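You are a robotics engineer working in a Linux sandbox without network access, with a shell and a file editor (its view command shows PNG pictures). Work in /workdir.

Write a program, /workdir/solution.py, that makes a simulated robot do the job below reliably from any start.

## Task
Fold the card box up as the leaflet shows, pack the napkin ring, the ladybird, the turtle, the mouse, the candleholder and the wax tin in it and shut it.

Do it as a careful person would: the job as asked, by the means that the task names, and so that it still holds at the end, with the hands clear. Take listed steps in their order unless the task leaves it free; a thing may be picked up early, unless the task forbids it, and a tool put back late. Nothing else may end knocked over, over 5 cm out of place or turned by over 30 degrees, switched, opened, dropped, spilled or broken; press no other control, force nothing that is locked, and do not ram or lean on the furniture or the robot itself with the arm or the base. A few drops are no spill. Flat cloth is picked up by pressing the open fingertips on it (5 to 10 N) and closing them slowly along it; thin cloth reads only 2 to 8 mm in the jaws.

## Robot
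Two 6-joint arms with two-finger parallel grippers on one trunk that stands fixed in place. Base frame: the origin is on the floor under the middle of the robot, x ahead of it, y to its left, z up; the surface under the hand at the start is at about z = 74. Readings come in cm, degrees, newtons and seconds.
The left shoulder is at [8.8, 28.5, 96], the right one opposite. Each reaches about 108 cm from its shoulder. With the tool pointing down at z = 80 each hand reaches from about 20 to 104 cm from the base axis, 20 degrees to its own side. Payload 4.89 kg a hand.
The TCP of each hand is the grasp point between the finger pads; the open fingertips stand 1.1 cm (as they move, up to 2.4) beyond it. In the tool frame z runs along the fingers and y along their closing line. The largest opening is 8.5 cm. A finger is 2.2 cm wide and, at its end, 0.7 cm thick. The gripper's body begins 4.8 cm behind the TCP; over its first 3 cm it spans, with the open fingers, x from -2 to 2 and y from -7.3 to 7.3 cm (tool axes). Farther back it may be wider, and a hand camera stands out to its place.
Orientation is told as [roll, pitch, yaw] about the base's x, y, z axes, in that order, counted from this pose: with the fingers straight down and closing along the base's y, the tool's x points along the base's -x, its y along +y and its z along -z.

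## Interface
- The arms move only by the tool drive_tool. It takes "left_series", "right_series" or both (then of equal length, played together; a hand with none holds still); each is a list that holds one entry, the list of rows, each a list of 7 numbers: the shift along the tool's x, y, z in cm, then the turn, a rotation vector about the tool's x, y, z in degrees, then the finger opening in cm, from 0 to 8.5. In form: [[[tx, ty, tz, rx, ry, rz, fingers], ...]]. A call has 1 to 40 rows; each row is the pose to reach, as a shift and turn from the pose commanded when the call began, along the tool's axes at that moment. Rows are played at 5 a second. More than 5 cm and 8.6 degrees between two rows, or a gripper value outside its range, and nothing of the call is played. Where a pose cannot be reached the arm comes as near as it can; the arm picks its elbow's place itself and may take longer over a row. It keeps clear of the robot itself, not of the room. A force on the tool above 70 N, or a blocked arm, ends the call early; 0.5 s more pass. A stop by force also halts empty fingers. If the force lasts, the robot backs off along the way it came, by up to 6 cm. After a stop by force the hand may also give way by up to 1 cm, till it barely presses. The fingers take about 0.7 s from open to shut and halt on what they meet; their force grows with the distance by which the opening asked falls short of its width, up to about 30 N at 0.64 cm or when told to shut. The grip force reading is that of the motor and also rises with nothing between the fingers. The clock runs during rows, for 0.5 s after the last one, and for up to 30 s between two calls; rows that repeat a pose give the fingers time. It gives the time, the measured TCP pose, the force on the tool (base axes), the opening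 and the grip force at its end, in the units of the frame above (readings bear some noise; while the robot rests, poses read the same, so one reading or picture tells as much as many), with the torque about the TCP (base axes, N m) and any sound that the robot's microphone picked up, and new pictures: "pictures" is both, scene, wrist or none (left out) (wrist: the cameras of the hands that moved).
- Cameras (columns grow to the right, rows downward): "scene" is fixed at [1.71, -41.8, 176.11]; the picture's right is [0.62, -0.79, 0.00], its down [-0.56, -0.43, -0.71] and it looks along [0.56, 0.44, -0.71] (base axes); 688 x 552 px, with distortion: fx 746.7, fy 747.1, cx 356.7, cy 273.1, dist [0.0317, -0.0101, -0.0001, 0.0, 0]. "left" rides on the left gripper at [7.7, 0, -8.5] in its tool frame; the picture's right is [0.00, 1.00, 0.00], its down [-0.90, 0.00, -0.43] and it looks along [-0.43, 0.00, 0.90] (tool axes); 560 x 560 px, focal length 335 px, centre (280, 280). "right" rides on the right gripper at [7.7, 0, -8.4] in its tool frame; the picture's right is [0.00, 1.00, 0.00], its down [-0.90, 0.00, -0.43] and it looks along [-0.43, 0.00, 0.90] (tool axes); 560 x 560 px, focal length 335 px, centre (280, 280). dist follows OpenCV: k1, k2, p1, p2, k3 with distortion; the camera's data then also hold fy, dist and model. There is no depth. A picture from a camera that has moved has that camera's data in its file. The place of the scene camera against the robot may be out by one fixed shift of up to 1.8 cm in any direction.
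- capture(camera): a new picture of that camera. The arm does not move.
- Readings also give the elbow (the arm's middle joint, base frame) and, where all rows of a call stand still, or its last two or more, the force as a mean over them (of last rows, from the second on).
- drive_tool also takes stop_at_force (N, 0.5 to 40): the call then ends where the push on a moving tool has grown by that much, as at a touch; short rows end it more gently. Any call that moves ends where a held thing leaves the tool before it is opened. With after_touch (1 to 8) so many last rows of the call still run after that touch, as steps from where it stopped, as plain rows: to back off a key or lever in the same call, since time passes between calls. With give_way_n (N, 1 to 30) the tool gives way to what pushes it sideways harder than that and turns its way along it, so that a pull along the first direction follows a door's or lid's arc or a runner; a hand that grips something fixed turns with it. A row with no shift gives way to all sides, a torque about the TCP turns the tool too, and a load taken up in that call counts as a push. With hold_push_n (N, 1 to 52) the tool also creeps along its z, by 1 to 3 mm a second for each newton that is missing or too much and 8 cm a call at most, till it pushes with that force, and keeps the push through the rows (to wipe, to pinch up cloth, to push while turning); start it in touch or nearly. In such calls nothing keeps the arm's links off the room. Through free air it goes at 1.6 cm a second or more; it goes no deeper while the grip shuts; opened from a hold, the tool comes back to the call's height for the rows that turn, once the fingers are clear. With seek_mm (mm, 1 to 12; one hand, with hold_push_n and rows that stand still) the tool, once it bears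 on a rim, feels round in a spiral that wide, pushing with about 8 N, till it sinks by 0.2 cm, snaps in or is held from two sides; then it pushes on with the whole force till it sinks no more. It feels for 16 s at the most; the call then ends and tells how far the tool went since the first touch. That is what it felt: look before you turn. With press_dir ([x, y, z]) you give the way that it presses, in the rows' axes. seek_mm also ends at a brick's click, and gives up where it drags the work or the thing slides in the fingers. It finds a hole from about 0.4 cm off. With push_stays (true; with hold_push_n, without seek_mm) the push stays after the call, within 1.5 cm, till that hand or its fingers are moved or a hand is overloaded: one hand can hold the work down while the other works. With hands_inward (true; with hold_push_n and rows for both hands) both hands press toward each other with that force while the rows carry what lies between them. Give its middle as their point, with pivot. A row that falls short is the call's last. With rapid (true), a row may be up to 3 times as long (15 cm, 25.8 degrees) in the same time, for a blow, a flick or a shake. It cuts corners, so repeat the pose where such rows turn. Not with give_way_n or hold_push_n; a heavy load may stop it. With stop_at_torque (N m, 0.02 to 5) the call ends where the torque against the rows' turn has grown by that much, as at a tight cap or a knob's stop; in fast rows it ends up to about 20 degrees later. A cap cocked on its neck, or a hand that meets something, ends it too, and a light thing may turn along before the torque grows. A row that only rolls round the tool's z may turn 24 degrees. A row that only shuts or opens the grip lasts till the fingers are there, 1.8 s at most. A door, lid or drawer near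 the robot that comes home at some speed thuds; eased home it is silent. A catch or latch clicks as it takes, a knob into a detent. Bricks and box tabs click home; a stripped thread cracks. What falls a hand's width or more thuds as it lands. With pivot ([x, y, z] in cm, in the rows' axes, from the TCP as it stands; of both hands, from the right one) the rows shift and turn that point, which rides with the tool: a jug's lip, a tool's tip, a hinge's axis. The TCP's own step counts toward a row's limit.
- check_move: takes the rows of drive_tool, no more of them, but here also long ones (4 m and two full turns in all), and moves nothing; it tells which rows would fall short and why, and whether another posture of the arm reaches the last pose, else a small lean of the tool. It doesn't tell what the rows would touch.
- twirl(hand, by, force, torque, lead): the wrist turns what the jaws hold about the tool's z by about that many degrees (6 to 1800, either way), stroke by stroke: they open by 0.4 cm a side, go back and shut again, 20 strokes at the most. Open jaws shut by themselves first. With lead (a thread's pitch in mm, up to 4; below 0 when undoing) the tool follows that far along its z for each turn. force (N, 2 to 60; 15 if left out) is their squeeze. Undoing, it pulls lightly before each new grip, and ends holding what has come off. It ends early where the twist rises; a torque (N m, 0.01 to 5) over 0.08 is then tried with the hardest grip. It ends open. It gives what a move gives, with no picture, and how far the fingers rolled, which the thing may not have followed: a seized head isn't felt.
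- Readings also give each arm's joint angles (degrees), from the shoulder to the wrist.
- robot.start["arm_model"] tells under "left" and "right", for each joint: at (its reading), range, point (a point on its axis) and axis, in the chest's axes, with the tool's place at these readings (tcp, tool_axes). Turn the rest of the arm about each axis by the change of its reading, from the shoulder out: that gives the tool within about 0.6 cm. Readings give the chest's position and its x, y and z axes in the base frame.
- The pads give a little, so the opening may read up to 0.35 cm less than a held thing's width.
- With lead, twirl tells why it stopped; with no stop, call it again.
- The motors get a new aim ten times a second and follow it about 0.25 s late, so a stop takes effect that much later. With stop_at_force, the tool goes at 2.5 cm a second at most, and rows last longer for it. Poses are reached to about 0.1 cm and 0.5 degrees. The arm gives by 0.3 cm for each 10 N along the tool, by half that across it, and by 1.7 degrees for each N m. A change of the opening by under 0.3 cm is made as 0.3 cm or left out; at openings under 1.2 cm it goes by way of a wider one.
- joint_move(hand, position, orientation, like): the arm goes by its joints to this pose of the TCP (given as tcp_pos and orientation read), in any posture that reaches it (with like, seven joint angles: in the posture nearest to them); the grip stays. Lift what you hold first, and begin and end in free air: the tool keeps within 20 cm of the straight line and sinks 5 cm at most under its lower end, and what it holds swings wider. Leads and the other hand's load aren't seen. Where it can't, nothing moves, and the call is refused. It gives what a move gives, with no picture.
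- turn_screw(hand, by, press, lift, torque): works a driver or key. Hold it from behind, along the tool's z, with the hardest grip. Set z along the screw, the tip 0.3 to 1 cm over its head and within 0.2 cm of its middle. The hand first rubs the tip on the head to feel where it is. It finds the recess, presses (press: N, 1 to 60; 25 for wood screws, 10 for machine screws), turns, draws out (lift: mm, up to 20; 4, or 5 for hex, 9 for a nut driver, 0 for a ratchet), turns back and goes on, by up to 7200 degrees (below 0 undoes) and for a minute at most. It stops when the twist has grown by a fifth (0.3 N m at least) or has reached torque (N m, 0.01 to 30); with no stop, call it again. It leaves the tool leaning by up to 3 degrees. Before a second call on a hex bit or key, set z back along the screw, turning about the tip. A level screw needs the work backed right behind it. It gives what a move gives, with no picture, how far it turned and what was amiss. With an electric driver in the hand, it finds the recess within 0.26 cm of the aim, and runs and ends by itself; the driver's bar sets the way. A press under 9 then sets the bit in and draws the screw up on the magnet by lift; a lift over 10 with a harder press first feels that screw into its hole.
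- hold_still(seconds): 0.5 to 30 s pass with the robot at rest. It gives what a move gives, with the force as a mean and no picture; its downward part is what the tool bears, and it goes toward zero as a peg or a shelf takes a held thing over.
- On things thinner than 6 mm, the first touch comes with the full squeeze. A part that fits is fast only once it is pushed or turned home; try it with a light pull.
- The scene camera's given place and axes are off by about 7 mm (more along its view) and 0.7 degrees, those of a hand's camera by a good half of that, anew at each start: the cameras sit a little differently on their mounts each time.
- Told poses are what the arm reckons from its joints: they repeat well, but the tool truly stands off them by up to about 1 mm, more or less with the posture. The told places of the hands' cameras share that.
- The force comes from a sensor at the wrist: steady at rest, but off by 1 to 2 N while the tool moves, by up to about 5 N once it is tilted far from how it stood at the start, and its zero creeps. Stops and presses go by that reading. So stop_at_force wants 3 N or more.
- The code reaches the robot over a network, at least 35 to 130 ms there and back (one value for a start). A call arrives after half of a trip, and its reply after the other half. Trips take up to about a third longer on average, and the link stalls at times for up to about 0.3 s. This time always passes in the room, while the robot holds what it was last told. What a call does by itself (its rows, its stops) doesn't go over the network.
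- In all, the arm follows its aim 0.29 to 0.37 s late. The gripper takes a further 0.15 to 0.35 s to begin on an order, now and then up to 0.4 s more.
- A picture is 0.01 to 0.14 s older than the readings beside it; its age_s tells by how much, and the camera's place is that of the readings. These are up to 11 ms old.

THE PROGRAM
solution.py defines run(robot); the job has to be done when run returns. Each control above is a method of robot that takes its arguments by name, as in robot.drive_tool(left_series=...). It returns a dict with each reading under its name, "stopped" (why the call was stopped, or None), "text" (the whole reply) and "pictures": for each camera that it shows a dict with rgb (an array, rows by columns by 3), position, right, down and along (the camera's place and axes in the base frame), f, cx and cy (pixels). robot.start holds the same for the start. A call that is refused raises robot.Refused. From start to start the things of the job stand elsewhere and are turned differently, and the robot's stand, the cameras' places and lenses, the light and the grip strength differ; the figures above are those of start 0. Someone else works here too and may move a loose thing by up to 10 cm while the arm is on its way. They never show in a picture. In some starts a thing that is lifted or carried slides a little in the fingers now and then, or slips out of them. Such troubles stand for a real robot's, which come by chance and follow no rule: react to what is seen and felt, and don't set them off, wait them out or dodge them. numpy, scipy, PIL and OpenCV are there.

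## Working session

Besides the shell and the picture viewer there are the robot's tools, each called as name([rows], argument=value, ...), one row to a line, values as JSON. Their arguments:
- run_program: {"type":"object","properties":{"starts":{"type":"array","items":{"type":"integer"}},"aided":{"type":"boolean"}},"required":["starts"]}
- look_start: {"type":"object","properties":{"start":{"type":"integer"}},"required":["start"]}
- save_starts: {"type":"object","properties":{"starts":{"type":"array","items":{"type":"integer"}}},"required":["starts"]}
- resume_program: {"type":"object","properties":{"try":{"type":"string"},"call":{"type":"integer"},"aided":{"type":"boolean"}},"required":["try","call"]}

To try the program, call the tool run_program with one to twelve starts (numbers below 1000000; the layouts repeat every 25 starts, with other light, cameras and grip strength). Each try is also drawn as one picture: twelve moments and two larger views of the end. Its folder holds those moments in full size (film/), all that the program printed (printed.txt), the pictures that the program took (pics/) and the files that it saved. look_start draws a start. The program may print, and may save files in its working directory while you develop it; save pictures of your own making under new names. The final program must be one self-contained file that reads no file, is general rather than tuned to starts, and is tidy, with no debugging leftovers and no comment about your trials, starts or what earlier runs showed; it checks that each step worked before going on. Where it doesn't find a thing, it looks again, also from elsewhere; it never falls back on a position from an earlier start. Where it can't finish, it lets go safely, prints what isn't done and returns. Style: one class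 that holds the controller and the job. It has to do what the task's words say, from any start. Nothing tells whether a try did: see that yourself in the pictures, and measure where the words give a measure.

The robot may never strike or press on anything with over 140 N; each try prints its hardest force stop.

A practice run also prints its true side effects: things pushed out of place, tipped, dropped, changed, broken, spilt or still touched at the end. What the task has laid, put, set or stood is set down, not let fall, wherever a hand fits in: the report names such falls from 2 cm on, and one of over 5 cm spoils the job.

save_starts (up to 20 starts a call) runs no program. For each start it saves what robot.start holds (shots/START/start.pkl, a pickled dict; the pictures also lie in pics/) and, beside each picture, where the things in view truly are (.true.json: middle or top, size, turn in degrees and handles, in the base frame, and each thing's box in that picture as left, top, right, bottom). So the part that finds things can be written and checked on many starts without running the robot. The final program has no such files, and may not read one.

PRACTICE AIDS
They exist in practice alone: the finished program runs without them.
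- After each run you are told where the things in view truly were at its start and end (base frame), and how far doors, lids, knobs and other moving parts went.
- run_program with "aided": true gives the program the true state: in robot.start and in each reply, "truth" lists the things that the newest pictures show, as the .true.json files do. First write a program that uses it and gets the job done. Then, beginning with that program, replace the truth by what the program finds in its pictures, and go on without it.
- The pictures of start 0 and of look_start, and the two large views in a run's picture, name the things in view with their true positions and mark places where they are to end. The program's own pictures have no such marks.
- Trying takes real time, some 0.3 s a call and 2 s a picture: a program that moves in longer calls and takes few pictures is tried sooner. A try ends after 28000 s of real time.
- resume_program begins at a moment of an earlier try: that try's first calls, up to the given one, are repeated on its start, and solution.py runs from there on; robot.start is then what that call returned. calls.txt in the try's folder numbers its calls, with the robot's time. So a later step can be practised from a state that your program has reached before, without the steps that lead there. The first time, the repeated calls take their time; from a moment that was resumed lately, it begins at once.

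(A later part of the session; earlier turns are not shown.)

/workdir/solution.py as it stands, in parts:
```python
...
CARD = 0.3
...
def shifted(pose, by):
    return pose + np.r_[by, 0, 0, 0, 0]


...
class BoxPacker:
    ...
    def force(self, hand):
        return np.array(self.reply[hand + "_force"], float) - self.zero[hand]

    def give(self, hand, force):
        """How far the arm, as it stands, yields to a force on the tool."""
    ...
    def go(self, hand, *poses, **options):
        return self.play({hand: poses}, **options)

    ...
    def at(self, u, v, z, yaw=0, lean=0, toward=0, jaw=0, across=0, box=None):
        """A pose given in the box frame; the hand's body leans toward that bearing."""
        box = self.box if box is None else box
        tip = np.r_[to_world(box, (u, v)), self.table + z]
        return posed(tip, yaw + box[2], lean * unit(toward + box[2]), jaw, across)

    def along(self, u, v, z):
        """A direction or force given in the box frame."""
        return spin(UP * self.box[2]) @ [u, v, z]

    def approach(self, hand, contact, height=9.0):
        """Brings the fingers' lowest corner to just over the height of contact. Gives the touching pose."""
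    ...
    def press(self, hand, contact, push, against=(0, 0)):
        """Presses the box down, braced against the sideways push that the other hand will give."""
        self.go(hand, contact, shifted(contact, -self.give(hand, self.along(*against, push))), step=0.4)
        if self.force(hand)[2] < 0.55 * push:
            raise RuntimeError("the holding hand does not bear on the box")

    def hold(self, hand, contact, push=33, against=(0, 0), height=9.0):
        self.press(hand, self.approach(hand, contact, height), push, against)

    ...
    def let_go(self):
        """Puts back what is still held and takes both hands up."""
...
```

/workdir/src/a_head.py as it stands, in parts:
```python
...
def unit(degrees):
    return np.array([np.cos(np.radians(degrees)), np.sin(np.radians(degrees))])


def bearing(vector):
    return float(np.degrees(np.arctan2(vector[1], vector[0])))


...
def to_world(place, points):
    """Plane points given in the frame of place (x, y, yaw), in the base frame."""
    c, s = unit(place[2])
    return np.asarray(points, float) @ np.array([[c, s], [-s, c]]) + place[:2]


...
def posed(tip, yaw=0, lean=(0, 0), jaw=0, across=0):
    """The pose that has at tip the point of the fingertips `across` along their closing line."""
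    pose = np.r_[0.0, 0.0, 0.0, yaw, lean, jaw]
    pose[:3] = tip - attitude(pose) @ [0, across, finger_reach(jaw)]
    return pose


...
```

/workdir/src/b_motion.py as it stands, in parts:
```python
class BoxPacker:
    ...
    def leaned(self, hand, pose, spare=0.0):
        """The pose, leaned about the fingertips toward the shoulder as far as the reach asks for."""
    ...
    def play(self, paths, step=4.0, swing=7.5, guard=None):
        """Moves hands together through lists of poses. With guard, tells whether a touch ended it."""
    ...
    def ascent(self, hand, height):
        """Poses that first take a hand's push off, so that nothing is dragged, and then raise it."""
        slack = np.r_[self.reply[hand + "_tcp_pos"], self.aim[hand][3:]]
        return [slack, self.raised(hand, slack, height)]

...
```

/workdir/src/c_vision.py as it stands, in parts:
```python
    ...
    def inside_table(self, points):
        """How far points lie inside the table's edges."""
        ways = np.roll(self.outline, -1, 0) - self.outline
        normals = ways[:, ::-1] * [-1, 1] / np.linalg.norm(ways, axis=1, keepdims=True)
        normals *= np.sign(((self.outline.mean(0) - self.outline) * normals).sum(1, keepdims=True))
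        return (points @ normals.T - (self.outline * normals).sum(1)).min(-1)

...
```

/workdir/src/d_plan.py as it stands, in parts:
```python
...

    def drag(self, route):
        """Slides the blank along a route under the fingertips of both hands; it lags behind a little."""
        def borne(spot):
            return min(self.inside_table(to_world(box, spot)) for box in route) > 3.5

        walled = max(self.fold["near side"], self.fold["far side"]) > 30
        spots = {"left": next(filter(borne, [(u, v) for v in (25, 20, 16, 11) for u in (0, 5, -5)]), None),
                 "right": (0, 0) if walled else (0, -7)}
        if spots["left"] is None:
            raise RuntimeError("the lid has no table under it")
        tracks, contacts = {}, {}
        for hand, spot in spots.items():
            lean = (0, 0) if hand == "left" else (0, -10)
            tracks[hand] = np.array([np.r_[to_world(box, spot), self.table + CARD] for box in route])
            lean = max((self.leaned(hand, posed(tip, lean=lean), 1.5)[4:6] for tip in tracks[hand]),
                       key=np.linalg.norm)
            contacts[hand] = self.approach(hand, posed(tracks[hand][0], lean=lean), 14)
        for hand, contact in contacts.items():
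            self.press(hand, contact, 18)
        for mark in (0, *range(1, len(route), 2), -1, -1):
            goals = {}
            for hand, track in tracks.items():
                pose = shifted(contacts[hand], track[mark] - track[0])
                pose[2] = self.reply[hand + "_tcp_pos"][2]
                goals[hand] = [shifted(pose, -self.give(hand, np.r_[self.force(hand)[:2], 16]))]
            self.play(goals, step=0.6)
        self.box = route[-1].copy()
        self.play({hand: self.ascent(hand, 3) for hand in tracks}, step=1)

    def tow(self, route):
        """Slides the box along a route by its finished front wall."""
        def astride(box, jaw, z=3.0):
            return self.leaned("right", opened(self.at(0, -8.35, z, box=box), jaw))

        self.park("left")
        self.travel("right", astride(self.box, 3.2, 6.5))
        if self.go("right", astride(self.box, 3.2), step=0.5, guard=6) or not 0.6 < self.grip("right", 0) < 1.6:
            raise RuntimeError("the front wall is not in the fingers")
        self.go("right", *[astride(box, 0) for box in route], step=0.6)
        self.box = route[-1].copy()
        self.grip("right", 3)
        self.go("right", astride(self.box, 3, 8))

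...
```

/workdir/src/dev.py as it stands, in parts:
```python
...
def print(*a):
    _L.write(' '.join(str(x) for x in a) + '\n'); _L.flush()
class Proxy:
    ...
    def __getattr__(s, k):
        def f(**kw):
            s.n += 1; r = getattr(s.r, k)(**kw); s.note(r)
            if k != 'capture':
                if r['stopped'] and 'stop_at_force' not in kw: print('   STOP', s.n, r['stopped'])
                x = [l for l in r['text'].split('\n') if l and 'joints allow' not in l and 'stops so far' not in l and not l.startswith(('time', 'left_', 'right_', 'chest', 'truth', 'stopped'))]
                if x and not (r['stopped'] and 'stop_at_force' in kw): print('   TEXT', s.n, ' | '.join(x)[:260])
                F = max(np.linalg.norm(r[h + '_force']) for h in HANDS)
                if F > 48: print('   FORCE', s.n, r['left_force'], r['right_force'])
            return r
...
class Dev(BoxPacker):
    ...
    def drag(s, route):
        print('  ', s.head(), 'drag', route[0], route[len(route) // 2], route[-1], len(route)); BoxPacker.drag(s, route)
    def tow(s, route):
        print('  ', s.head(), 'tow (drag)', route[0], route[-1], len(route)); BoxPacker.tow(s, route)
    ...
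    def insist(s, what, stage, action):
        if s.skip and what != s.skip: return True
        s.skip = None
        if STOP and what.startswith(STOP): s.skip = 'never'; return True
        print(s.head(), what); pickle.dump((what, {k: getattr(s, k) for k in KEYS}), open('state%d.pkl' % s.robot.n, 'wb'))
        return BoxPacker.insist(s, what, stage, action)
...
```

```bash
cd /workdir && grep -B6 -A3 "STOP" runs/044_start0/log.txt | cut -c1-200 | head -40; cat > /tmp/fr.py <<'E'
import numpy as np
from scipy.optimize import minimize_scalar
P={'floor':(9.15,-8.65,8.65),'lid':(8.7,13.47,29.76),'flap':(7.7,29.76,33.75),'front':(9.2,-13.47,-8.65),'inner':(8.8,-18.9,-14.16),'back':(9.2,8.65,13.47)}
def need(spots,N,tw,mu=0.45):
    W=np.zeros(3)
    for (u,v),n in zip(spots,N):
        h,a,b=next(p for p in P.values() if p[1]<=v<=p[2])
        for su in(-1,1):
            for vv,w in((a,(b-v)/(b-a)),(b,(v-a)/(b-a))):
                p=np.array([su*h,vv]); vel=tw[:2]+tw[2]*np.array([-p[1],p[0]]); f=mu*n*w*(0.5+su*u/2/h)*vel/np.linalg.norm(vel)
                W+=np.r_[f,p[0]*f[1]-p[1]*f[0]]
    (u1,v1),(u2,v2)=spots
    fu1=(-W[2]-v2*W[0])/(v1-v2); fu2=W[0]-fu1
    g=lambda t:max(np.hypot(fu1,t)/N[0],np.hypot(fu2,W[1]-t)/N[1])
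    return minimize_scalar(g,bounds=(-30,30),method='bounded').fun
tws={'leg1':np.array([-2.0,4.3,-np.radians(17.5)]),'leg2':np.array([-6.4,-2.4,-np.radians(15)]),'spin':np.array([-0.9,0,-0.1]),'pivL':np.array([-2.5,0,-0.1]),'pivR':np.array([0.7,0,-0.1]),'last':np.array([-1,-1,-0.09])}
for sp in([(0,25),(0,-7)],[(0,16),(0,-7)],[(0,28),(0,-17)],[(0,25),(0,-16.5)],[(0,31.5),(0,-16.5)],[(0,11),(0,-11)]):
    print(sp)
    for k,tw in tws.items():
        s=[np.linalg.norm(tw[:2]+tw[2]*np.array([-v,u])) for u,v in sp]
        print('  ',k,'speeds %.1f %.1f'%tuple(s),*['%.3f'%need(sp,N,tw) for N in((5,25),(10,20),(16,16),(20,10),(25,5))])
E
python3 /tmp/fr.py
```

```text
   #140 t282 fit [71.45 23.45  5.56] NBE=-39 FBE=-32  err [-0.05 -0.04 -0.44] | 
   #149 t314 fit [71.45 23.33  5.19] NBE=90 FBE=89  err [-0.05 -0.07  0.19] | LBE=91 LS=86 RS=86
#149 t314 fold the front ears in
   #156 t330 fit [71.41 23.46  5.16] NFE=-36 FFE=-30  err [0.02 0.06 0.16] | RBE=87
   #165 t359 fit [71.42 23.44  5.18] NFE=82 FFE=83  err [0.02 0.04 0.18] | LFE=88 LS=87 RFE=88
#165 t359 roll the front wall over
   STOP 167 stopped in row 4 (left hand): the held thing left the tool; the commanded pose is now the measured one
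   #173 t374 fit [71.37 23.42  5.21]   err [-0.02  0.02  0.21] | 
   #187 t398 fit [71.35 23.78  5.16]   err [-0.05 -0.02  0.16] | 
   STOP 198 stopped in row 2 (right hand): the held thing left the tool; the commanded pose is now the measured one
   STOP 200 stopped in row 2 (right hand): the held thing left the tool; the commanded pose is now the measured one
   STOP 203 stopped in row 3 (right hand): the held thing left the tool; the commanded pose is now the measured one
   TEXT 207 heard: click, click
   #213 t448 fit [71.36 23.59  5.14] front=89  err [-0.14 -0.    0.14] | FW=90 IW=99 LS=90 RS=90 WT=80
#213 t448 stand the near wing up
   STOP 214 stopped in row 4 (left hand): the held thing left the tool; the commanded pose is now the measured one
   #222 t458 fit [71.41 23.53  5.44]   err [ 0.   -0.07  0.44] | LFE=90
   #222 t458 survey [71.41 23.53  5.44] edge 58.5 c(64,-16) l(99,-4) n(78,-6) t(72,-4) w(64,-4) m(89,-19)
   #226 t469 find napkin ring 0.94 [78.5  -6.15  0.  ] err [-0.2  -0.05] 22 z75.0 tilt 0
--
   #250 t513 find wax tin 0.97 [64.15 -3.4   0.  ] err [-0.05 -0.1 ] 5 z74.9 tilt 0
   #254 t522 picked wax tin right any [64.15 -3.4  76.54 60.   -0.   -0.    0.  ] w 4.37
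   #257 t532 release [-11.42 -46.68  -0.02] [60.   -0.12  0.19] w 4.37 F [0.4, 0.0, 0.3]
   #267 t543 fit [71.42 23.55  5.45]   err [ 0.02 -0.06  0.45] | 
   #267 t543 survey [71.42 23.55  5.45] edge 58.5 c(64,-16) l(99,-4) n(79,-9) t(71,-9) w(65,-24) m(89,-19)
   #267 t543 drag [71.42 23.55  5.45] [70.26 15.77  2.73] [69.1  8.   0. ] 15
   STOP 274 stopped in row 15 (left hand): the force on the tool passed its limit at 70 N (the readings are from after the stop); the commanded pose is now the measured one
   TEXT 274 stops so far: 1, the hardest at 70 N
Trying to stand the near wing up: stopped in row 15 (left hand): the force on the tool passed its limit at 70 N (the readings are from after the stop); the commanded pose is now the measured one.
   TEXT 275 stops so far: 1, the hardest at 70 N
--
   TEXT 500 stops so far: 1, the hardest at 70 N
   TEXT 501 stops so far: 1, the hardest at 70 N
   TEXT 502 stops so far: 1, the hardest at 70 N
   TEXT 503 stops so far: 1, the hardest at 70 N
   TEXT 504 stops so far: 1, the hardest at 70 N
   TEXT 505 stops so far: 1, the hardest at 70 N
   STOP 506 stopped in row 1 (left hand): the held thing left the tool; the commanded pose is now the measured one
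   TEXT 506 stops so far: 1, the hardest at 70 N
   TEXT 507 stops so far: 1, the hardest at 70 N
[(0, 25), (0, -7)]
   leg1 speeds 7.1 6.0 0.641 0.500 0.489 0.489 0.552
   leg2 speeds 2.4 8.6 0.487 0.512 0.571 0.689 1.045
   spin speeds 1.6 1.6 0.859 0.608 0.534 0.621 0.883
   pivL speeds 0.0 3.2 0.500 0.548 0.627 0.785 1.259
   pivR speeds 3.2 0.0 1.180 0.753 0.610 0.539 0.496
   last speeds 1.6 1.9 0.605 0.497 0.496 0.515 0.667
[(0, 16), (0, -7)]
   leg1 speeds 5.2 6.0 0.670 0.507 0.499 0.500 0.585
   leg2 speeds 3.3 8.6 0.495 0.530 0.594 0.723 1.108
   spin speeds 0.7 1.6 0.978 0.629 0.637 0.795 1.267
   pivL speeds 0.9 3.2 0.516 0.565 0.647 0.810 1.300
   pivR speeds 2.3 0.0 1.474 0.879 0.681 0.582 0.556
   last speeds 1.1 1.9 0.583 0.502 0.504 0.522 0.658
[(0, 28), (0, -17)]
   leg1 speeds 7.8 8.4 0.497 0.471 0.471 0.474 0.526
   leg2 speeds 2.6 11.1 0.467 0.479 0.508 0.568 0.747
   spin speeds 1.9 2.6 0.581 0.495 0.500 0.546 0.683
   pivL speeds 0.3 4.2 0.477 0.505 0.552 0.646 0.928
   pivR speeds 3.5 1.0 0.761 0.579 0.518 0.488 0.503
   last speeds 1.8 2.7 0.498 0.473 0.476 0.492 0.586
[(0, 25), (0, -16.5)]
   leg1 speeds 7.1 8.2 0.489 0.474 0.475 0.482 0.560
   leg2 speeds 2.4 11.0 0.472 0.496 0.541 0.633 0.907
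   spin speeds 1.6 2.6 0.579 0.490 0.524 0.591 0.793
   pivL speeds 0.0 4.2 0.484 0.521 0.582 0.704 1.069
   pivR speeds 3.2 1.0 0.798 0.594 0.527 0.493 0.531
   last speeds 1.6 2.7 0.482 0.476 0.482 0.510 0.628
[(0, 31.5), (0, -16.5)]
   leg1 speeds 8.8 8.2 0.503 0.469 0.466 0.466 0.474
   leg2 speeds 3.0 11.0 0.464 0.466 0.474 0.500 0.579
   spin speeds 2.3 2.6 0.585 0.504 0.476 0.499 0.570
   pivL speeds 0.7 4.2 0.469 0.486 0.515 0.572 0.745
   pivR speeds 3.9 1.0 0.748 0.573 0.514 0.485 0.467
   last speeds 2.1 2.7 0.510 0.470 0.469 0.472 0.521
[(0, 11), (0, -11)]
   leg1 speeds 4.5 6.9 0.496 0.485 0.484 0.487 0.546
   leg2 speeds 4.3 9.6 0.486 0.507 0.546 0.624 0.858
   spin speeds 0.2 2.0 0.679 0.583 0.678 0.869 1.441
   pivL speeds 1.4 3.6 0.504 0.536 0.590 0.696 1.016
   pivR speeds 1.8 0.4 1.386 0.846 0.666 0.577 0.785
   last speeds 1.0 2.2 0.489 0.490 0.505 0.560 0.732
```

```bash
cd /workdir && ls runs/045_start9/*.pkl | head -3; sed -i 's/^python3 -m py_compile/[ -n "$EXP" ] \&\& cat $EXP >> solution.py\npython3 -m py_compile/' mk && sed -i "s/'joints allow' not in l and 'stops so far' not in l/'joints allow' not in l and 'stops so far' not in l/" src/dev.py && cat > exp1.py <<'E'

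def _work(s):
    s.hold('right', s.at(0, -5, CARD, 0, 35, -90), 45)
    for name, yaw, lean, toward, jaw in (('closed', -48, 0, 0, 0), ('open', -48, 0, 0, 5), ('leanx', 0, 20, 180, 0), ('leany', 0, 20, 90, 0), ('leany2', 0, 40, 90, 0), ('leanxo', 0, 20, 180, 4)):
        c = s.approach('left', s.at(0, 22, CARD, yaw, lean, toward, jaw))
        s.press('left', c, 10)
        out = []
        for du, dv in ((0, -1.5), (0, -3), (0, -1.5), (0, 0), (-1.5, 0), (-3, 0), (-1.5, 0), (0, 0)):
            pose = shifted(c, s.along(du, dv, 0)); pose[2] = s.reply['left_tcp_pos'][2]
            s.go('left', shifted(pose, -s.give('left', np.r_[s.force('left')[:2], 10])), step=0.5)
            F = s.force('left'); out.append('%.2f/%.0f' % (np.hypot(*F[:2]) / F[2], F[2]))
        print(name, *out)
    s.let_go()
Dev.work = _work
E
EXP=exp1.py ./mk dev 0 "" 045_start9 27
```

```text
runs/045_start9/failfit121.pkl
runs/045_start9/failfit144.pkl
runs/045_start9/failfit167.pkl
1423 solution.py
```

resume_program(try="045_start9", call=27, aided=true)

```text
start 9: the program ran to its end; ended at 51 s after 2 calls; force stops 0; side effects: none; picture: runs/046_start9/film.png
truly, at the start (base frame, cm): card box middle [81.4, 22.5, 74.1], turned 49.0 degrees; napkin ring middle [64.3, 0.4, 75.0], turned 57.0 degrees; card box inside top [81.3, 22.7, 74.3], turned 49.0 degrees; ladybird middle [68.8, -18.0, 74.9], turned -57.0 degrees; turtle middle [85.3, -19.6, 74.9], turned -150.0 degrees; mouse middle [89.0, -10.5, 75.0], turned 83.0 degrees; candleholder middle [95.8, -4.1, 75.0], turned -172.0 degrees; wax tin middle [86.6, -28.7, 74.9], turned -74.0 degrees; card box lid middle [65.2, 36.9, 74.1], turned to -0.0 degrees (shut 90.0, open 0.0); card box back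 wall middle [73.1, 29.9, 74.1], turned to -0.0 degrees (shut 90.0, open 0.0); card box left lid wing middle [58.0, 29.1, 74.1], turned to 0.0 degrees (shut 90.0, open 0.0); card box right lid wing middle [71.9, 45.0, 74.1], turned to 0.0 degrees (shut 90.0, open 0.0); card box left back ear middle [65.5, 21.2, 74.1], turned to 0.0 degrees (shut 90.0, open 0.0); card box lid flap middle [57.6, 43.5, 74.1], turned to 0.0 degrees (shut 90.0, open 0.0); card box right back ear middle [80.8, 38.5, 74.1], turned to 0.0 degrees (shut 90.0, open 0.0); tray middle [74.0, -34.5, 75.2], turned -90.0 degrees
truly, at the end (base frame, cm): card box middle [81.4, 22.5, 74.1], turned 49.0 degrees; napkin ring middle [64.3, 0.4, 75.0], turned 57.0 degrees; card box inside top [81.3, 22.7, 74.3], turned 49.0 degrees; mouse middle [89.0, -10.5, 75.0], turned 83.0 degrees; candleholder middle [95.8, -4.1, 75.0], turned -172.0 degrees; card box front wall middle [89.7, 15.2, 74.1], turned to -0.0 degrees (shut 90.0, open 0.0); card box wall top middle [91.8, 13.4, 74.1], turned to -0.0 degrees (shut 90.0, open 0.0); card box inner wall middle [93.8, 11.6, 74.1], turned to -0.0 degrees (shut 90.0, open 0.0); card box left front ear middle [82.2, 6.4, 74.2], turned to 0.0 degrees (shut 90.0, open 0.0); card box left side middle [73.8, 13.9, 74.1], turned to 0.0 degrees (shut 90.0, open 0.0); card box right front ear middle [97.5, 23.8, 74.2], turned to 0.0 degrees (shut 90.0, open 0.0); card box right side middle [89.1, 31.2, 74.1], turned to 0.0 degrees (shut 90.0, open 0.0); card box back wall middle [73.1, 29.9, 74.2], turned to 0.0 degrees (shut 90.0, open 0.0); card box left back ear middle [65.5, 21.2, 74.2], turned to 0.0 degrees (shut 90.0, open 0.0); card box right back ear middle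 [80.8, 38.5, 74.2], turned to 0.0 degrees (shut 90.0, open 0.0); leaflet middle [110.9, 12.7, 87.3], turned -87.0 degrees
truly, parts that move: card box lid turns from 90 (shut) to 0 (open) degrees: -0 at the start, -0 to -0 on the way, -0 at the end; card box back wall turns from 90 (shut) to 0 (open) degrees: -0 at the start, -0 to -0 on the way, 0 at the end; card box left lid wing turns from 90 (shut) to 0 (open) degrees: 0 at the start, 0 to 0 on the way, 0 at the end; card box right lid wing turns from 90 (shut) to 0 (open) degrees: 0 at the start, 0 to 0 on the way, 0 at the end; card box left back ear turns from 90 (shut) to 0 (open) degrees: 0 at the start, 0 to 0 on the way, 0 at the end; card box lid flap turns from 90 (shut) to 0 (open) degrees: 0 at the start, 0 to 0 on the way, 0 at the end; card box right back ear turns from 90 (shut) to 0 (open) degrees: 0 at the start, 0 to 0 on the way, 0 at the end; card box right side turns from 90 (shut) to 0 (open) degrees: 0 at the start, 0 to 0 on the way, 0 at the end
```

```bash
cd /workdir && ./L
```

```text
/workdir/runs/046_start9
   TEXT 29 right hand out of reach, approached as far as the arm can: row 1 (row 1: joint 3 at its end (1 is at the shoulder); short by 0.4 cm and 2.0 degrees)
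      #29 t51 the right hand fell short r[-0.05 -4.9   5.87] F[-1.1 -1.2 -1.8] g0.00  
Traceback (most recent call last):
  File "solution.py", line 1407, in run
    try: s.work()
         ~~~~~~^^
  File "solution.py", line 1412, in _work
    s.hold('right', s.at(0, -5, CARD, 0, 35, -90), 45)
    ~~~~~~^^^^^^^^^^^^^^^^^^^^^^^^^^^^^^^^^^^^^^^^^^^^
  File "solution.py", line 353, in hold
    self.press(hand, self.approach(hand, contact, height), push, against)
                     ~~~~~~~~~~~~~^^^^^^^^^^^^^^^^^^^^^^^
  File "solution.py", line 341, in approach
    if self.go(hand, shifted(contact, UP * 0.6), guard=6):
       ~~~~~~~^^^^^^^^^^^^^^^^^^^^^^^^^^^^^^^^^^^^^^^^^^^
  File "solution.py", line 298, in go
    return self.play({hand: poses}, **options)
           ~~~~~~~~~^^^^^^^^^^^^^^^^^^^^^^^^^^
  File "solution.py", line 294, in play
    raise RuntimeError(stopped)
RuntimeError: the right hand fell short

#29 t51 real 4 err [ 0.01  0.06 -0.41] | 
```

```bash
cd /workdir && sed -i "s/s.at(0, -5, CARD, 0, 35, -90), 45/s.at(0, -2, CARD, -48, 30, -175), 45/" exp1.py && EXP=exp1.py ./mk dev 0 "" 045_start9 27
```

```text
1423 solution.py
```

resume_program(try="045_start9", call=27)

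```text
start 9: the program ran to its end; ended at 127 s after 42 calls; force stops 0; side effects: order box is still touched; order box lid is still touched; picture: runs/047_start9/film.png
truly, at the start (base frame, cm): card box middle [81.4, 22.5, 74.1], turned 49.0 degrees; napkin ring middle [64.3, 0.4, 75.0], turned 57.0 degrees; card box inside top [81.3, 22.7, 74.3], turned 49.0 degrees; ladybird middle [68.8, -18.0, 74.9], turned -57.0 degrees; turtle middle [85.3, -19.6, 74.9], turned -150.0 degrees; mouse middle [89.0, -10.5, 75.0], turned 83.0 degrees; candleholder middle [95.8, -4.1, 75.0], turned -172.0 degrees; wax tin middle [86.6, -28.7, 74.9], turned -74.0 degrees; card box lid middle [65.2, 36.9, 74.1], turned to -0.0 degrees (shut 90.0, open 0.0); card box back wall middle [73.1, 29.9, 74.1], turned to -0.0 degrees (shut 90.0, open 0.0); card box left lid wing middle [58.0, 29.1, 74.1], turned to 0.0 degrees (shut 90.0, open 0.0); card box right lid wing middle [71.9, 45.0, 74.1], turned to 0.0 degrees (shut 90.0, open 0.0); card box left back ear middle [65.5, 21.2, 74.1], turned to 0.0 degrees (shut 90.0, open 0.0); card box lid flap middle [57.6, 43.5, 74.1], turned to 0.0 degrees (shut 90.0, open 0.0); card box right back ear middle [80.8, 38.5, 74.1], turned to 0.0 degrees (shut 90.0, open 0.0); tray middle [74.0, -34.5, 75.2], turned -90.0 degrees
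truly, at the end (base frame, cm): card box middle [81.5, 22.6, 74.1], turned 49.0 degrees; napkin ring middle [64.3, 0.4, 75.0], turned 57.0 degrees; card box inside top [81.4, 22.7, 74.3], turned 49.0 degrees; ladybird middle [68.8, -18.0, 74.9], turned -57.0 degrees; candleholder middle [95.8, -4.1, 75.0], turned -172.0 degrees; card box lid middle [65.2, 36.9, 74.1], turned to -0.1 degrees (shut 90.0, open 0.0); card box lid flap middle [57.6, 43.5, 74.2], turned to 0.1 degrees (shut 90.0, open 0.0); card box front wall middle [89.9, 15.3, 74.1], turned to 0.0 degrees (shut 90.0, open 0.0); card box left lid wing middle [58.1, 29.1, 74.2], turned to 0.1 degrees (shut 90.0, open 0.0); card box left side middle [73.9, 13.9, 74.1], turned to 0.1 degrees (shut 90.0, open 0.0); card box right lid wing middle [72.0, 45.0, 74.2], turned to 0.1 degrees (shut 90.0, open 0.0); card box wall top middle [91.9, 13.5, 74.2], turned to -0.0 degrees (shut 90.0, open 0.0); card box back wall middle [73.2, 29.9, 74.1], turned to 0.1 degrees (shut 90.0, open 0.0); card box right side middle [89.1, 31.3, 74.1], turned to 0.1 degrees (shut 90.0, open 0.0); card box left front ear middle [82.4, 6.5, 74.2], turned to 0.0 degrees (shut 90.0, open 0.0); card box inner wall middle [93.9, 11.8, 74.2], turned to -0.0 degrees (shut 90.0, open 0.0)
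truly, parts that move: card box lid turns from 90 (shut) to 0 (open) degrees: -0 at the start, -0.1 to -0 on the way, -0.1 at the end; card box back wall turns from 90 (shut) to 0 (open) degrees: -0 at the start, -0 to 0.1 on the way, 0.1 at the end; card box left lid wing turns from 90 (shut) to 0 (open) degrees: 0 at the start, 0 to 0.1 on the way, 0.1 at the end; card box right lid wing turns from 90 (shut) to 0 (open) degrees: 0 at the start, 0 to 0.1 on the way, 0.1 at the end; card box left back ear turns from 90 (shut) to 0 (open) degrees: 0 at the start, 0 to 0 on the way, 0 at the end; card box lid flap turns from 90 (shut) to 0 (open) degrees: 0 at the start, 0 to 0.1 on the way, 0.1 at the end; card box right back ear turns from 90 (shut) to 0 (open) degrees: 0 at the start, 0 to 0 on the way, 0 at the end; card box left side turns from 90 (shut) to 0 (open) degrees: 0 at the start, 0 to 0.1 on the way, 0.1 at the end
```

```bash
cd /workdir && ./L
```

```text
/workdir/runs/047_start9
closed 0.60/12 0.56/10 0.52/9 0.53/10 0.53/10 0.46/11 0.58/13 0.75/8
   STOP 46 stopped in row 3 (left hand): the held thing left the tool; the commanded pose is now the measured one
   STOP 48 stopped in row 3 (left hand): the held thing left the tool; the commanded pose is now the measured one
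open 0.66/8 0.67/11 0.45/11 0.53/12 0.59/10 0.67/11 0.66/14 0.64/10
   STOP 55 stopped in row 4 (left hand): the held thing left the tool; the commanded pose is now the measured one
leanx 0.53/9 0.55/9 0.64/8 0.57/9 0.59/7 0.58/9 0.52/9 0.64/9
Traceback (most recent call last):
  File "solution.py", line 1407, in run
    try: s.work()
         ~~~~~~^^
  File "solution.py", line 1415, in _work
    s.press('left', c, 10)
    ~~~~~~~^^^^^^^^^^^^^^^
  File "solution.py", line 350, in press
    raise RuntimeError("the holding hand does not bear on the box")
RuntimeError: the holding hand does not bear on the box

#69 t127 real 73 
```

```bash
cd /workdir && python3 - <<'E'
import re
p='src/d_plan.py'; s=open(p).read()
a=s.index('    def drag(self, route):'); b=s.index('    def tow(self, route):')
s=s[:a]+'''    def drag(self, route):
        """Slides the blank along a route under the fingertips of both hands; it lags behind a little.

        The fingers stand far apart, and the one that goes farther presses harder, so that the blank turns.
        """
        def track(spot):
            return np.array([np.r_[to_world(box, spot), self.table + CARD] for box in route])

        def lean_for(hand, tips):
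            lean = 10 * unit(bearing(tips[-1] - tips[0]))
            return max((self.leaned(hand, posed(tip, lean=lean), 1.5)[4:6] for tip in tips), key=np.linalg.norm)

        walled = max(self.fold["near side"], self.fold["far side"]) > 30
        choices = {"left": (31.5, 27, 23, 19, 16, 11), "right": (0,) if walled else (-16.5, -11, -6)}
        tracks, contacts = {}, {}
        for hand, choice in choices.items():
            tracks[hand] = next((tips for tips in (track((u, v)) for v in choice for u in (0, 5, -5))
                                 if self.inside_table(tips[:, :2]).min() > 4
                                 and np.linalg.norm(lean_for(hand, tips)) < 35), None)
            if tracks[hand] is None:
                raise RuntimeError("the blank has no spot to press on")
            contacts[hand] = self.approach(hand, posed(tracks[hand][0], lean=lean_for(hand, tracks[hand])), 14)
        ways = {hand: np.linalg.norm(tips[-1] - tips[0]) for hand, tips in tracks.items()}
        pushes = {hand: 6 + 10 * (way / max(ways.values())) ** 2 for hand, way in ways.items()}
        for hand, contact in contacts.items():
            self.press(hand, contact, 16)
        for mark in (0, *range(1, len(route), 2), -1, -1):
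            goals = {}
            for hand, tips in tracks.items():
                pose = shifted(contacts[hand], tips[mark] - tips[0])
                pose[2] = self.reply[hand + "_tcp_pos"][2]
                goals[hand] = [shifted(pose, -self.give(hand, np.r_[self.force(hand)[:2], pushes[hand]]))]
            self.play(goals, step=0.6)
        self.box = route[-1].copy()
        self.play({hand: self.ascent(hand, 3) for hand in tracks}, step=1)

'''+s[b:]
open(p,'w').write(s)
E
sed -i "s/if l and 'joints allow' not in l and 'stops so far' not in l/if l and 'joints allow' not in l and 'stops so far' not in l/" src/dev.py; grep -c "stops so far" src/dev.py
cat > exp1.py <<'E'

def _work(s):
    s.insist('station', 'tray', lambda: None)
Dev.work = _work
E
sed -i 's/s.skip = None\n    if RESUME/&/' src/dev.py; echo "
_run = run
def _work(s):
    s.skip = None; s.insist('station', 'tray', lambda: None); s.let_go()
Dev.work = _work" > exp1.py; EXP=exp1.py ./mk dev 3 "" 045_start9 27
```

```text
1
1421 solution.py
```

resume_program(try="045_start9", call=27)

```text
start 9: the program ran to its end; ended at 248 s after 124 calls; force stops 0; side effects: none; picture: runs/048_start9/film.png
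truly, at the start (base frame, cm): card box middle [81.4, 22.5, 74.1], turned 49.0 degrees; napkin ring middle [64.3, 0.4, 75.0], turned 57.0 degrees; card box inside top [81.3, 22.7, 74.3], turned 49.0 degrees; ladybird middle [68.8, -18.0, 74.9], turned -57.0 degrees; turtle middle [85.3, -19.6, 74.9], turned -150.0 degrees; mouse middle [89.0, -10.5, 75.0], turned 83.0 degrees; candleholder middle [95.8, -4.1, 75.0], turned -172.0 degrees; wax tin middle [86.6, -28.7, 74.9], turned -74.0 degrees; card box lid middle [65.2, 36.9, 74.1], turned to -0.0 degrees (shut 90.0, open 0.0); card box back wall middle [73.1, 29.9, 74.1], turned to -0.0 degrees (shut 90.0, open 0.0); card box left lid wing middle [58.0, 29.1, 74.1], turned to 0.0 degrees (shut 90.0, open 0.0); card box right lid wing middle [71.9, 45.0, 74.1], turned to 0.0 degrees (shut 90.0, open 0.0); card box left back ear middle [65.5, 21.2, 74.1], turned to 0.0 degrees (shut 90.0, open 0.0); card box lid flap middle [57.6, 43.5, 74.1], turned to 0.0 degrees (shut 90.0, open 0.0); card box right back ear middle [80.8, 38.5, 74.1], turned to 0.0 degrees (shut 90.0, open 0.0); tray middle [74.0, -34.5, 75.2], turned -90.0 degrees
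truly, at the end (base frame, cm): card box middle [70.0, 10.6, 74.1], turned 2.0 degrees; napkin ring middle [76.6, -14.0, 75.0], turned 57.0 degrees; card box inside top [70.0, 10.8, 74.3], turned 2.0 degrees; ladybird middle [68.8, -18.0, 74.9], turned -57.0 degrees; turtle middle [85.3, -19.6, 74.9], turned -150.0 degrees; mouse middle [89.0, -10.5, 75.0], turned 83.0 degrees; candleholder middle [95.8, -4.1, 75.0], turned -172.0 degrees; wax tin middle [86.6, -28.7, 74.9], turned -74.0 degrees; card box back wall middle [69.6, 21.7, 74.1], turned to 0.0 degrees (shut 90.0, open 0.0); card box left back ear middle [58.0, 21.2, 74.2], turned to 0.0 degrees (shut 90.0, open 0.0); card box lid middle [69.2, 32.2, 74.1], turned to -0.0 degrees (shut 90.0, open 0.0); card box left lid wing middle [58.6, 32.2, 74.2], turned to 0.8 degrees (shut 90.0, open 0.0); card box inner wall middle [70.5, -5.9, 74.2], turned to 0.1 degrees (shut 90.0, open 0.0); card box right back ear middle [81.1, 22.0, 74.2], turned to 0.1 degrees (shut 90.0, open 0.0); card box wall top middle [70.5, -3.2, 74.2], turned to -0.1 degrees (shut 90.0, open 0.0); card box left side middle [58.4, 10.2, 74.2], turned to 0.0 degrees (shut 90.0, open 0.0)
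truly, parts that move: card box lid turns from 90 (shut) to 0 (open) degrees: -0 at the start, -0 to 0.1 on the way, -0 at the end; card box back wall turns from 90 (shut) to 0 (open) degrees: -0 at the start, -0.1 to -0 on the way, 0 at the end; card box left lid wing turns from 90 (shut) to 0 (open) degrees: 0 at the start, 0 to 0.8 on the way, 0.8 at the end; card box right lid wing turns from 90 (shut) to 0 (open) degrees: 0 at the start, 0 to 0.3 on the way, 0.3 at the end; card box left back ear turns from 90 (shut) to 0 (open) degrees: 0 at the start, 0 to 0 on the way, 0 at the end; card box lid flap turns from 90 (shut) to 0 (open) degrees: 0 at the start, 0 to 0.3 on the way, 0 at the end; card box right back ear turns from 90 (shut) to 0 (open) degrees: 0 at the start, 0 to 0.1 on the way, 0.1 at the end; card box left side turns from 90 (shut) to 0 (open) degrees: 0 at the start, 0 to 0 on the way, 0 at the end
```

```bash
cd /workdir && ./L 170 | grep -E "drag|survey|Trying|STOP|l\[.*r\[" | awk '/l\[/{n++; if(n%3) next} {print}'
```

```text
   #35 t52 survey [81.36 22.54 48.61] edge 58.5 c(96,-4) l(68,-18) n(64,0) t(86,-20) w(87,-29) m(89,-10)
   #35 t52 drag [81.36 22.54 48.61] [78.91 23.43 38.89] [76.95 24.15 31.11] 10
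      #44 t74  l[ 7.18 27.84  0.35] F[-6.2 -2.2 12.2] g0.00 r[ -2.25 -14.87   0.8 ] F[ 5.5 -3.3 16. ] g0.00 
      #47 t79  l[11.13 28.63  0.36] F[-6.5 -1.9 11.5] g0.00 r[ -6.66 -11.29   0.81] F[ 6.3 -4.3 16.1] g0.00 
      #50 t82  l[ 4.98 27.03  2.95] F[-0.5 -0.1 -0.6] g0.00 r[ -0.04 -16.35   2.99] F[ 0.5 -0.3 -0.5] g0.00 
   #58 t90 survey [77.42 23.74 33.17] edge 58.5 c(96,-4) l(69,-18) n(64,0) t(86,-20) w(87,-29) m(89,-11)
   #79 t129 survey [77.42 23.75 33.15] edge 58.5 c(96,-4) l(69,-18) n(76,-14) t(86,-20) w(87,-29) m(89,-10)
   #79 t129 drag [77.42 23.75 33.15] [75.44 20.48 25.26] [73.86 17.86 18.94] 10
      #88 t152  l[ 4.11 14.55  0.31] F[0.2 3.8 7.7] g0.00 r[ -3.5  -17.48   0.47] F[ 4.8  1.3 15.6] g0.00 
      #91 t157  l[ 2.49 11.29  0.33] F[1.2 2.3 6.5] g0.00 r[-10.25 -18.99   0.45] F[ 5.1  2.2 14.9] g0.00 
      #94 t160  l[ 4.82 15.91  3.04] F[-0.3  0.2 -0.6] g0.00 r[ -0.07 -16.53   3.01] F[-0.6 -0.2 -0.2] g0.00 
   #102 t168 survey [74.94 18.78 22.31] edge 58.5 c(96,-4) l(69,-18) n(76,-14) t(86,-20) w(87,-29) m(89,-11)
   #102 t168 drag [74.94 18.78 22.31] [72.86 15.65 14.34] [71.19 13.14  7.97] 10
      #111 t189  l[ 0.67 30.16  0.41] F[-2.   4.4  9.5] g0.00 r[ -3.31 -17.68   0.38] F[ 6.4  1.8 16.2] g0.00 
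      #114 t194  l[ 2.17 26.81  0.41] F[-1.4  3.9  7.9] g0.00 r[ -9.71 -19.75   0.4 ] F[ 6.5  1.6 16.1] g0.00 
      #117 t197  l[-0.07 31.51  2.98] F[ 0.   0.1 -0.4] g0.00 r[ -0.13 -16.5    3.03] F[ 0.4 -0.1 -0.3] g0.00 
   #125 t205 survey [72.44 14.1  10.95] edge 58.5 c(96,-4) l(69,-18) n(76,-14) t(86,-20) w(87,-29) m(89,-11)
   #125 t205 drag [72.44 14.1  10.95] [70.53 11.76  4.69] [69.1 10.   0. ] 8
      #134 t227  l[ 0.78 29.92  0.38] F[-3.6  1.5  8.7] g0.00 r[ -3.14 -17.83   0.38] F[ 6.7  4.4 17. ] g0.00 
      #137 t231  l[ 1.8  27.51  0.37] F[-3.1  1.5  8.3] g0.00 r[ -7.28 -19.59   0.42] F[ 7.4  4.  16.5] g0.00 
   #147 t241 survey [69.94 10.65  2.01] edge 58.5 c(96,-4) l(69,-18) n(76,-14) t(86,-20) w(87,-29) m(89,-11)
```

```bash
cd /workdir && TRIES=3 ./mk dev 1 ""
```

```text
1416 solution.py
```

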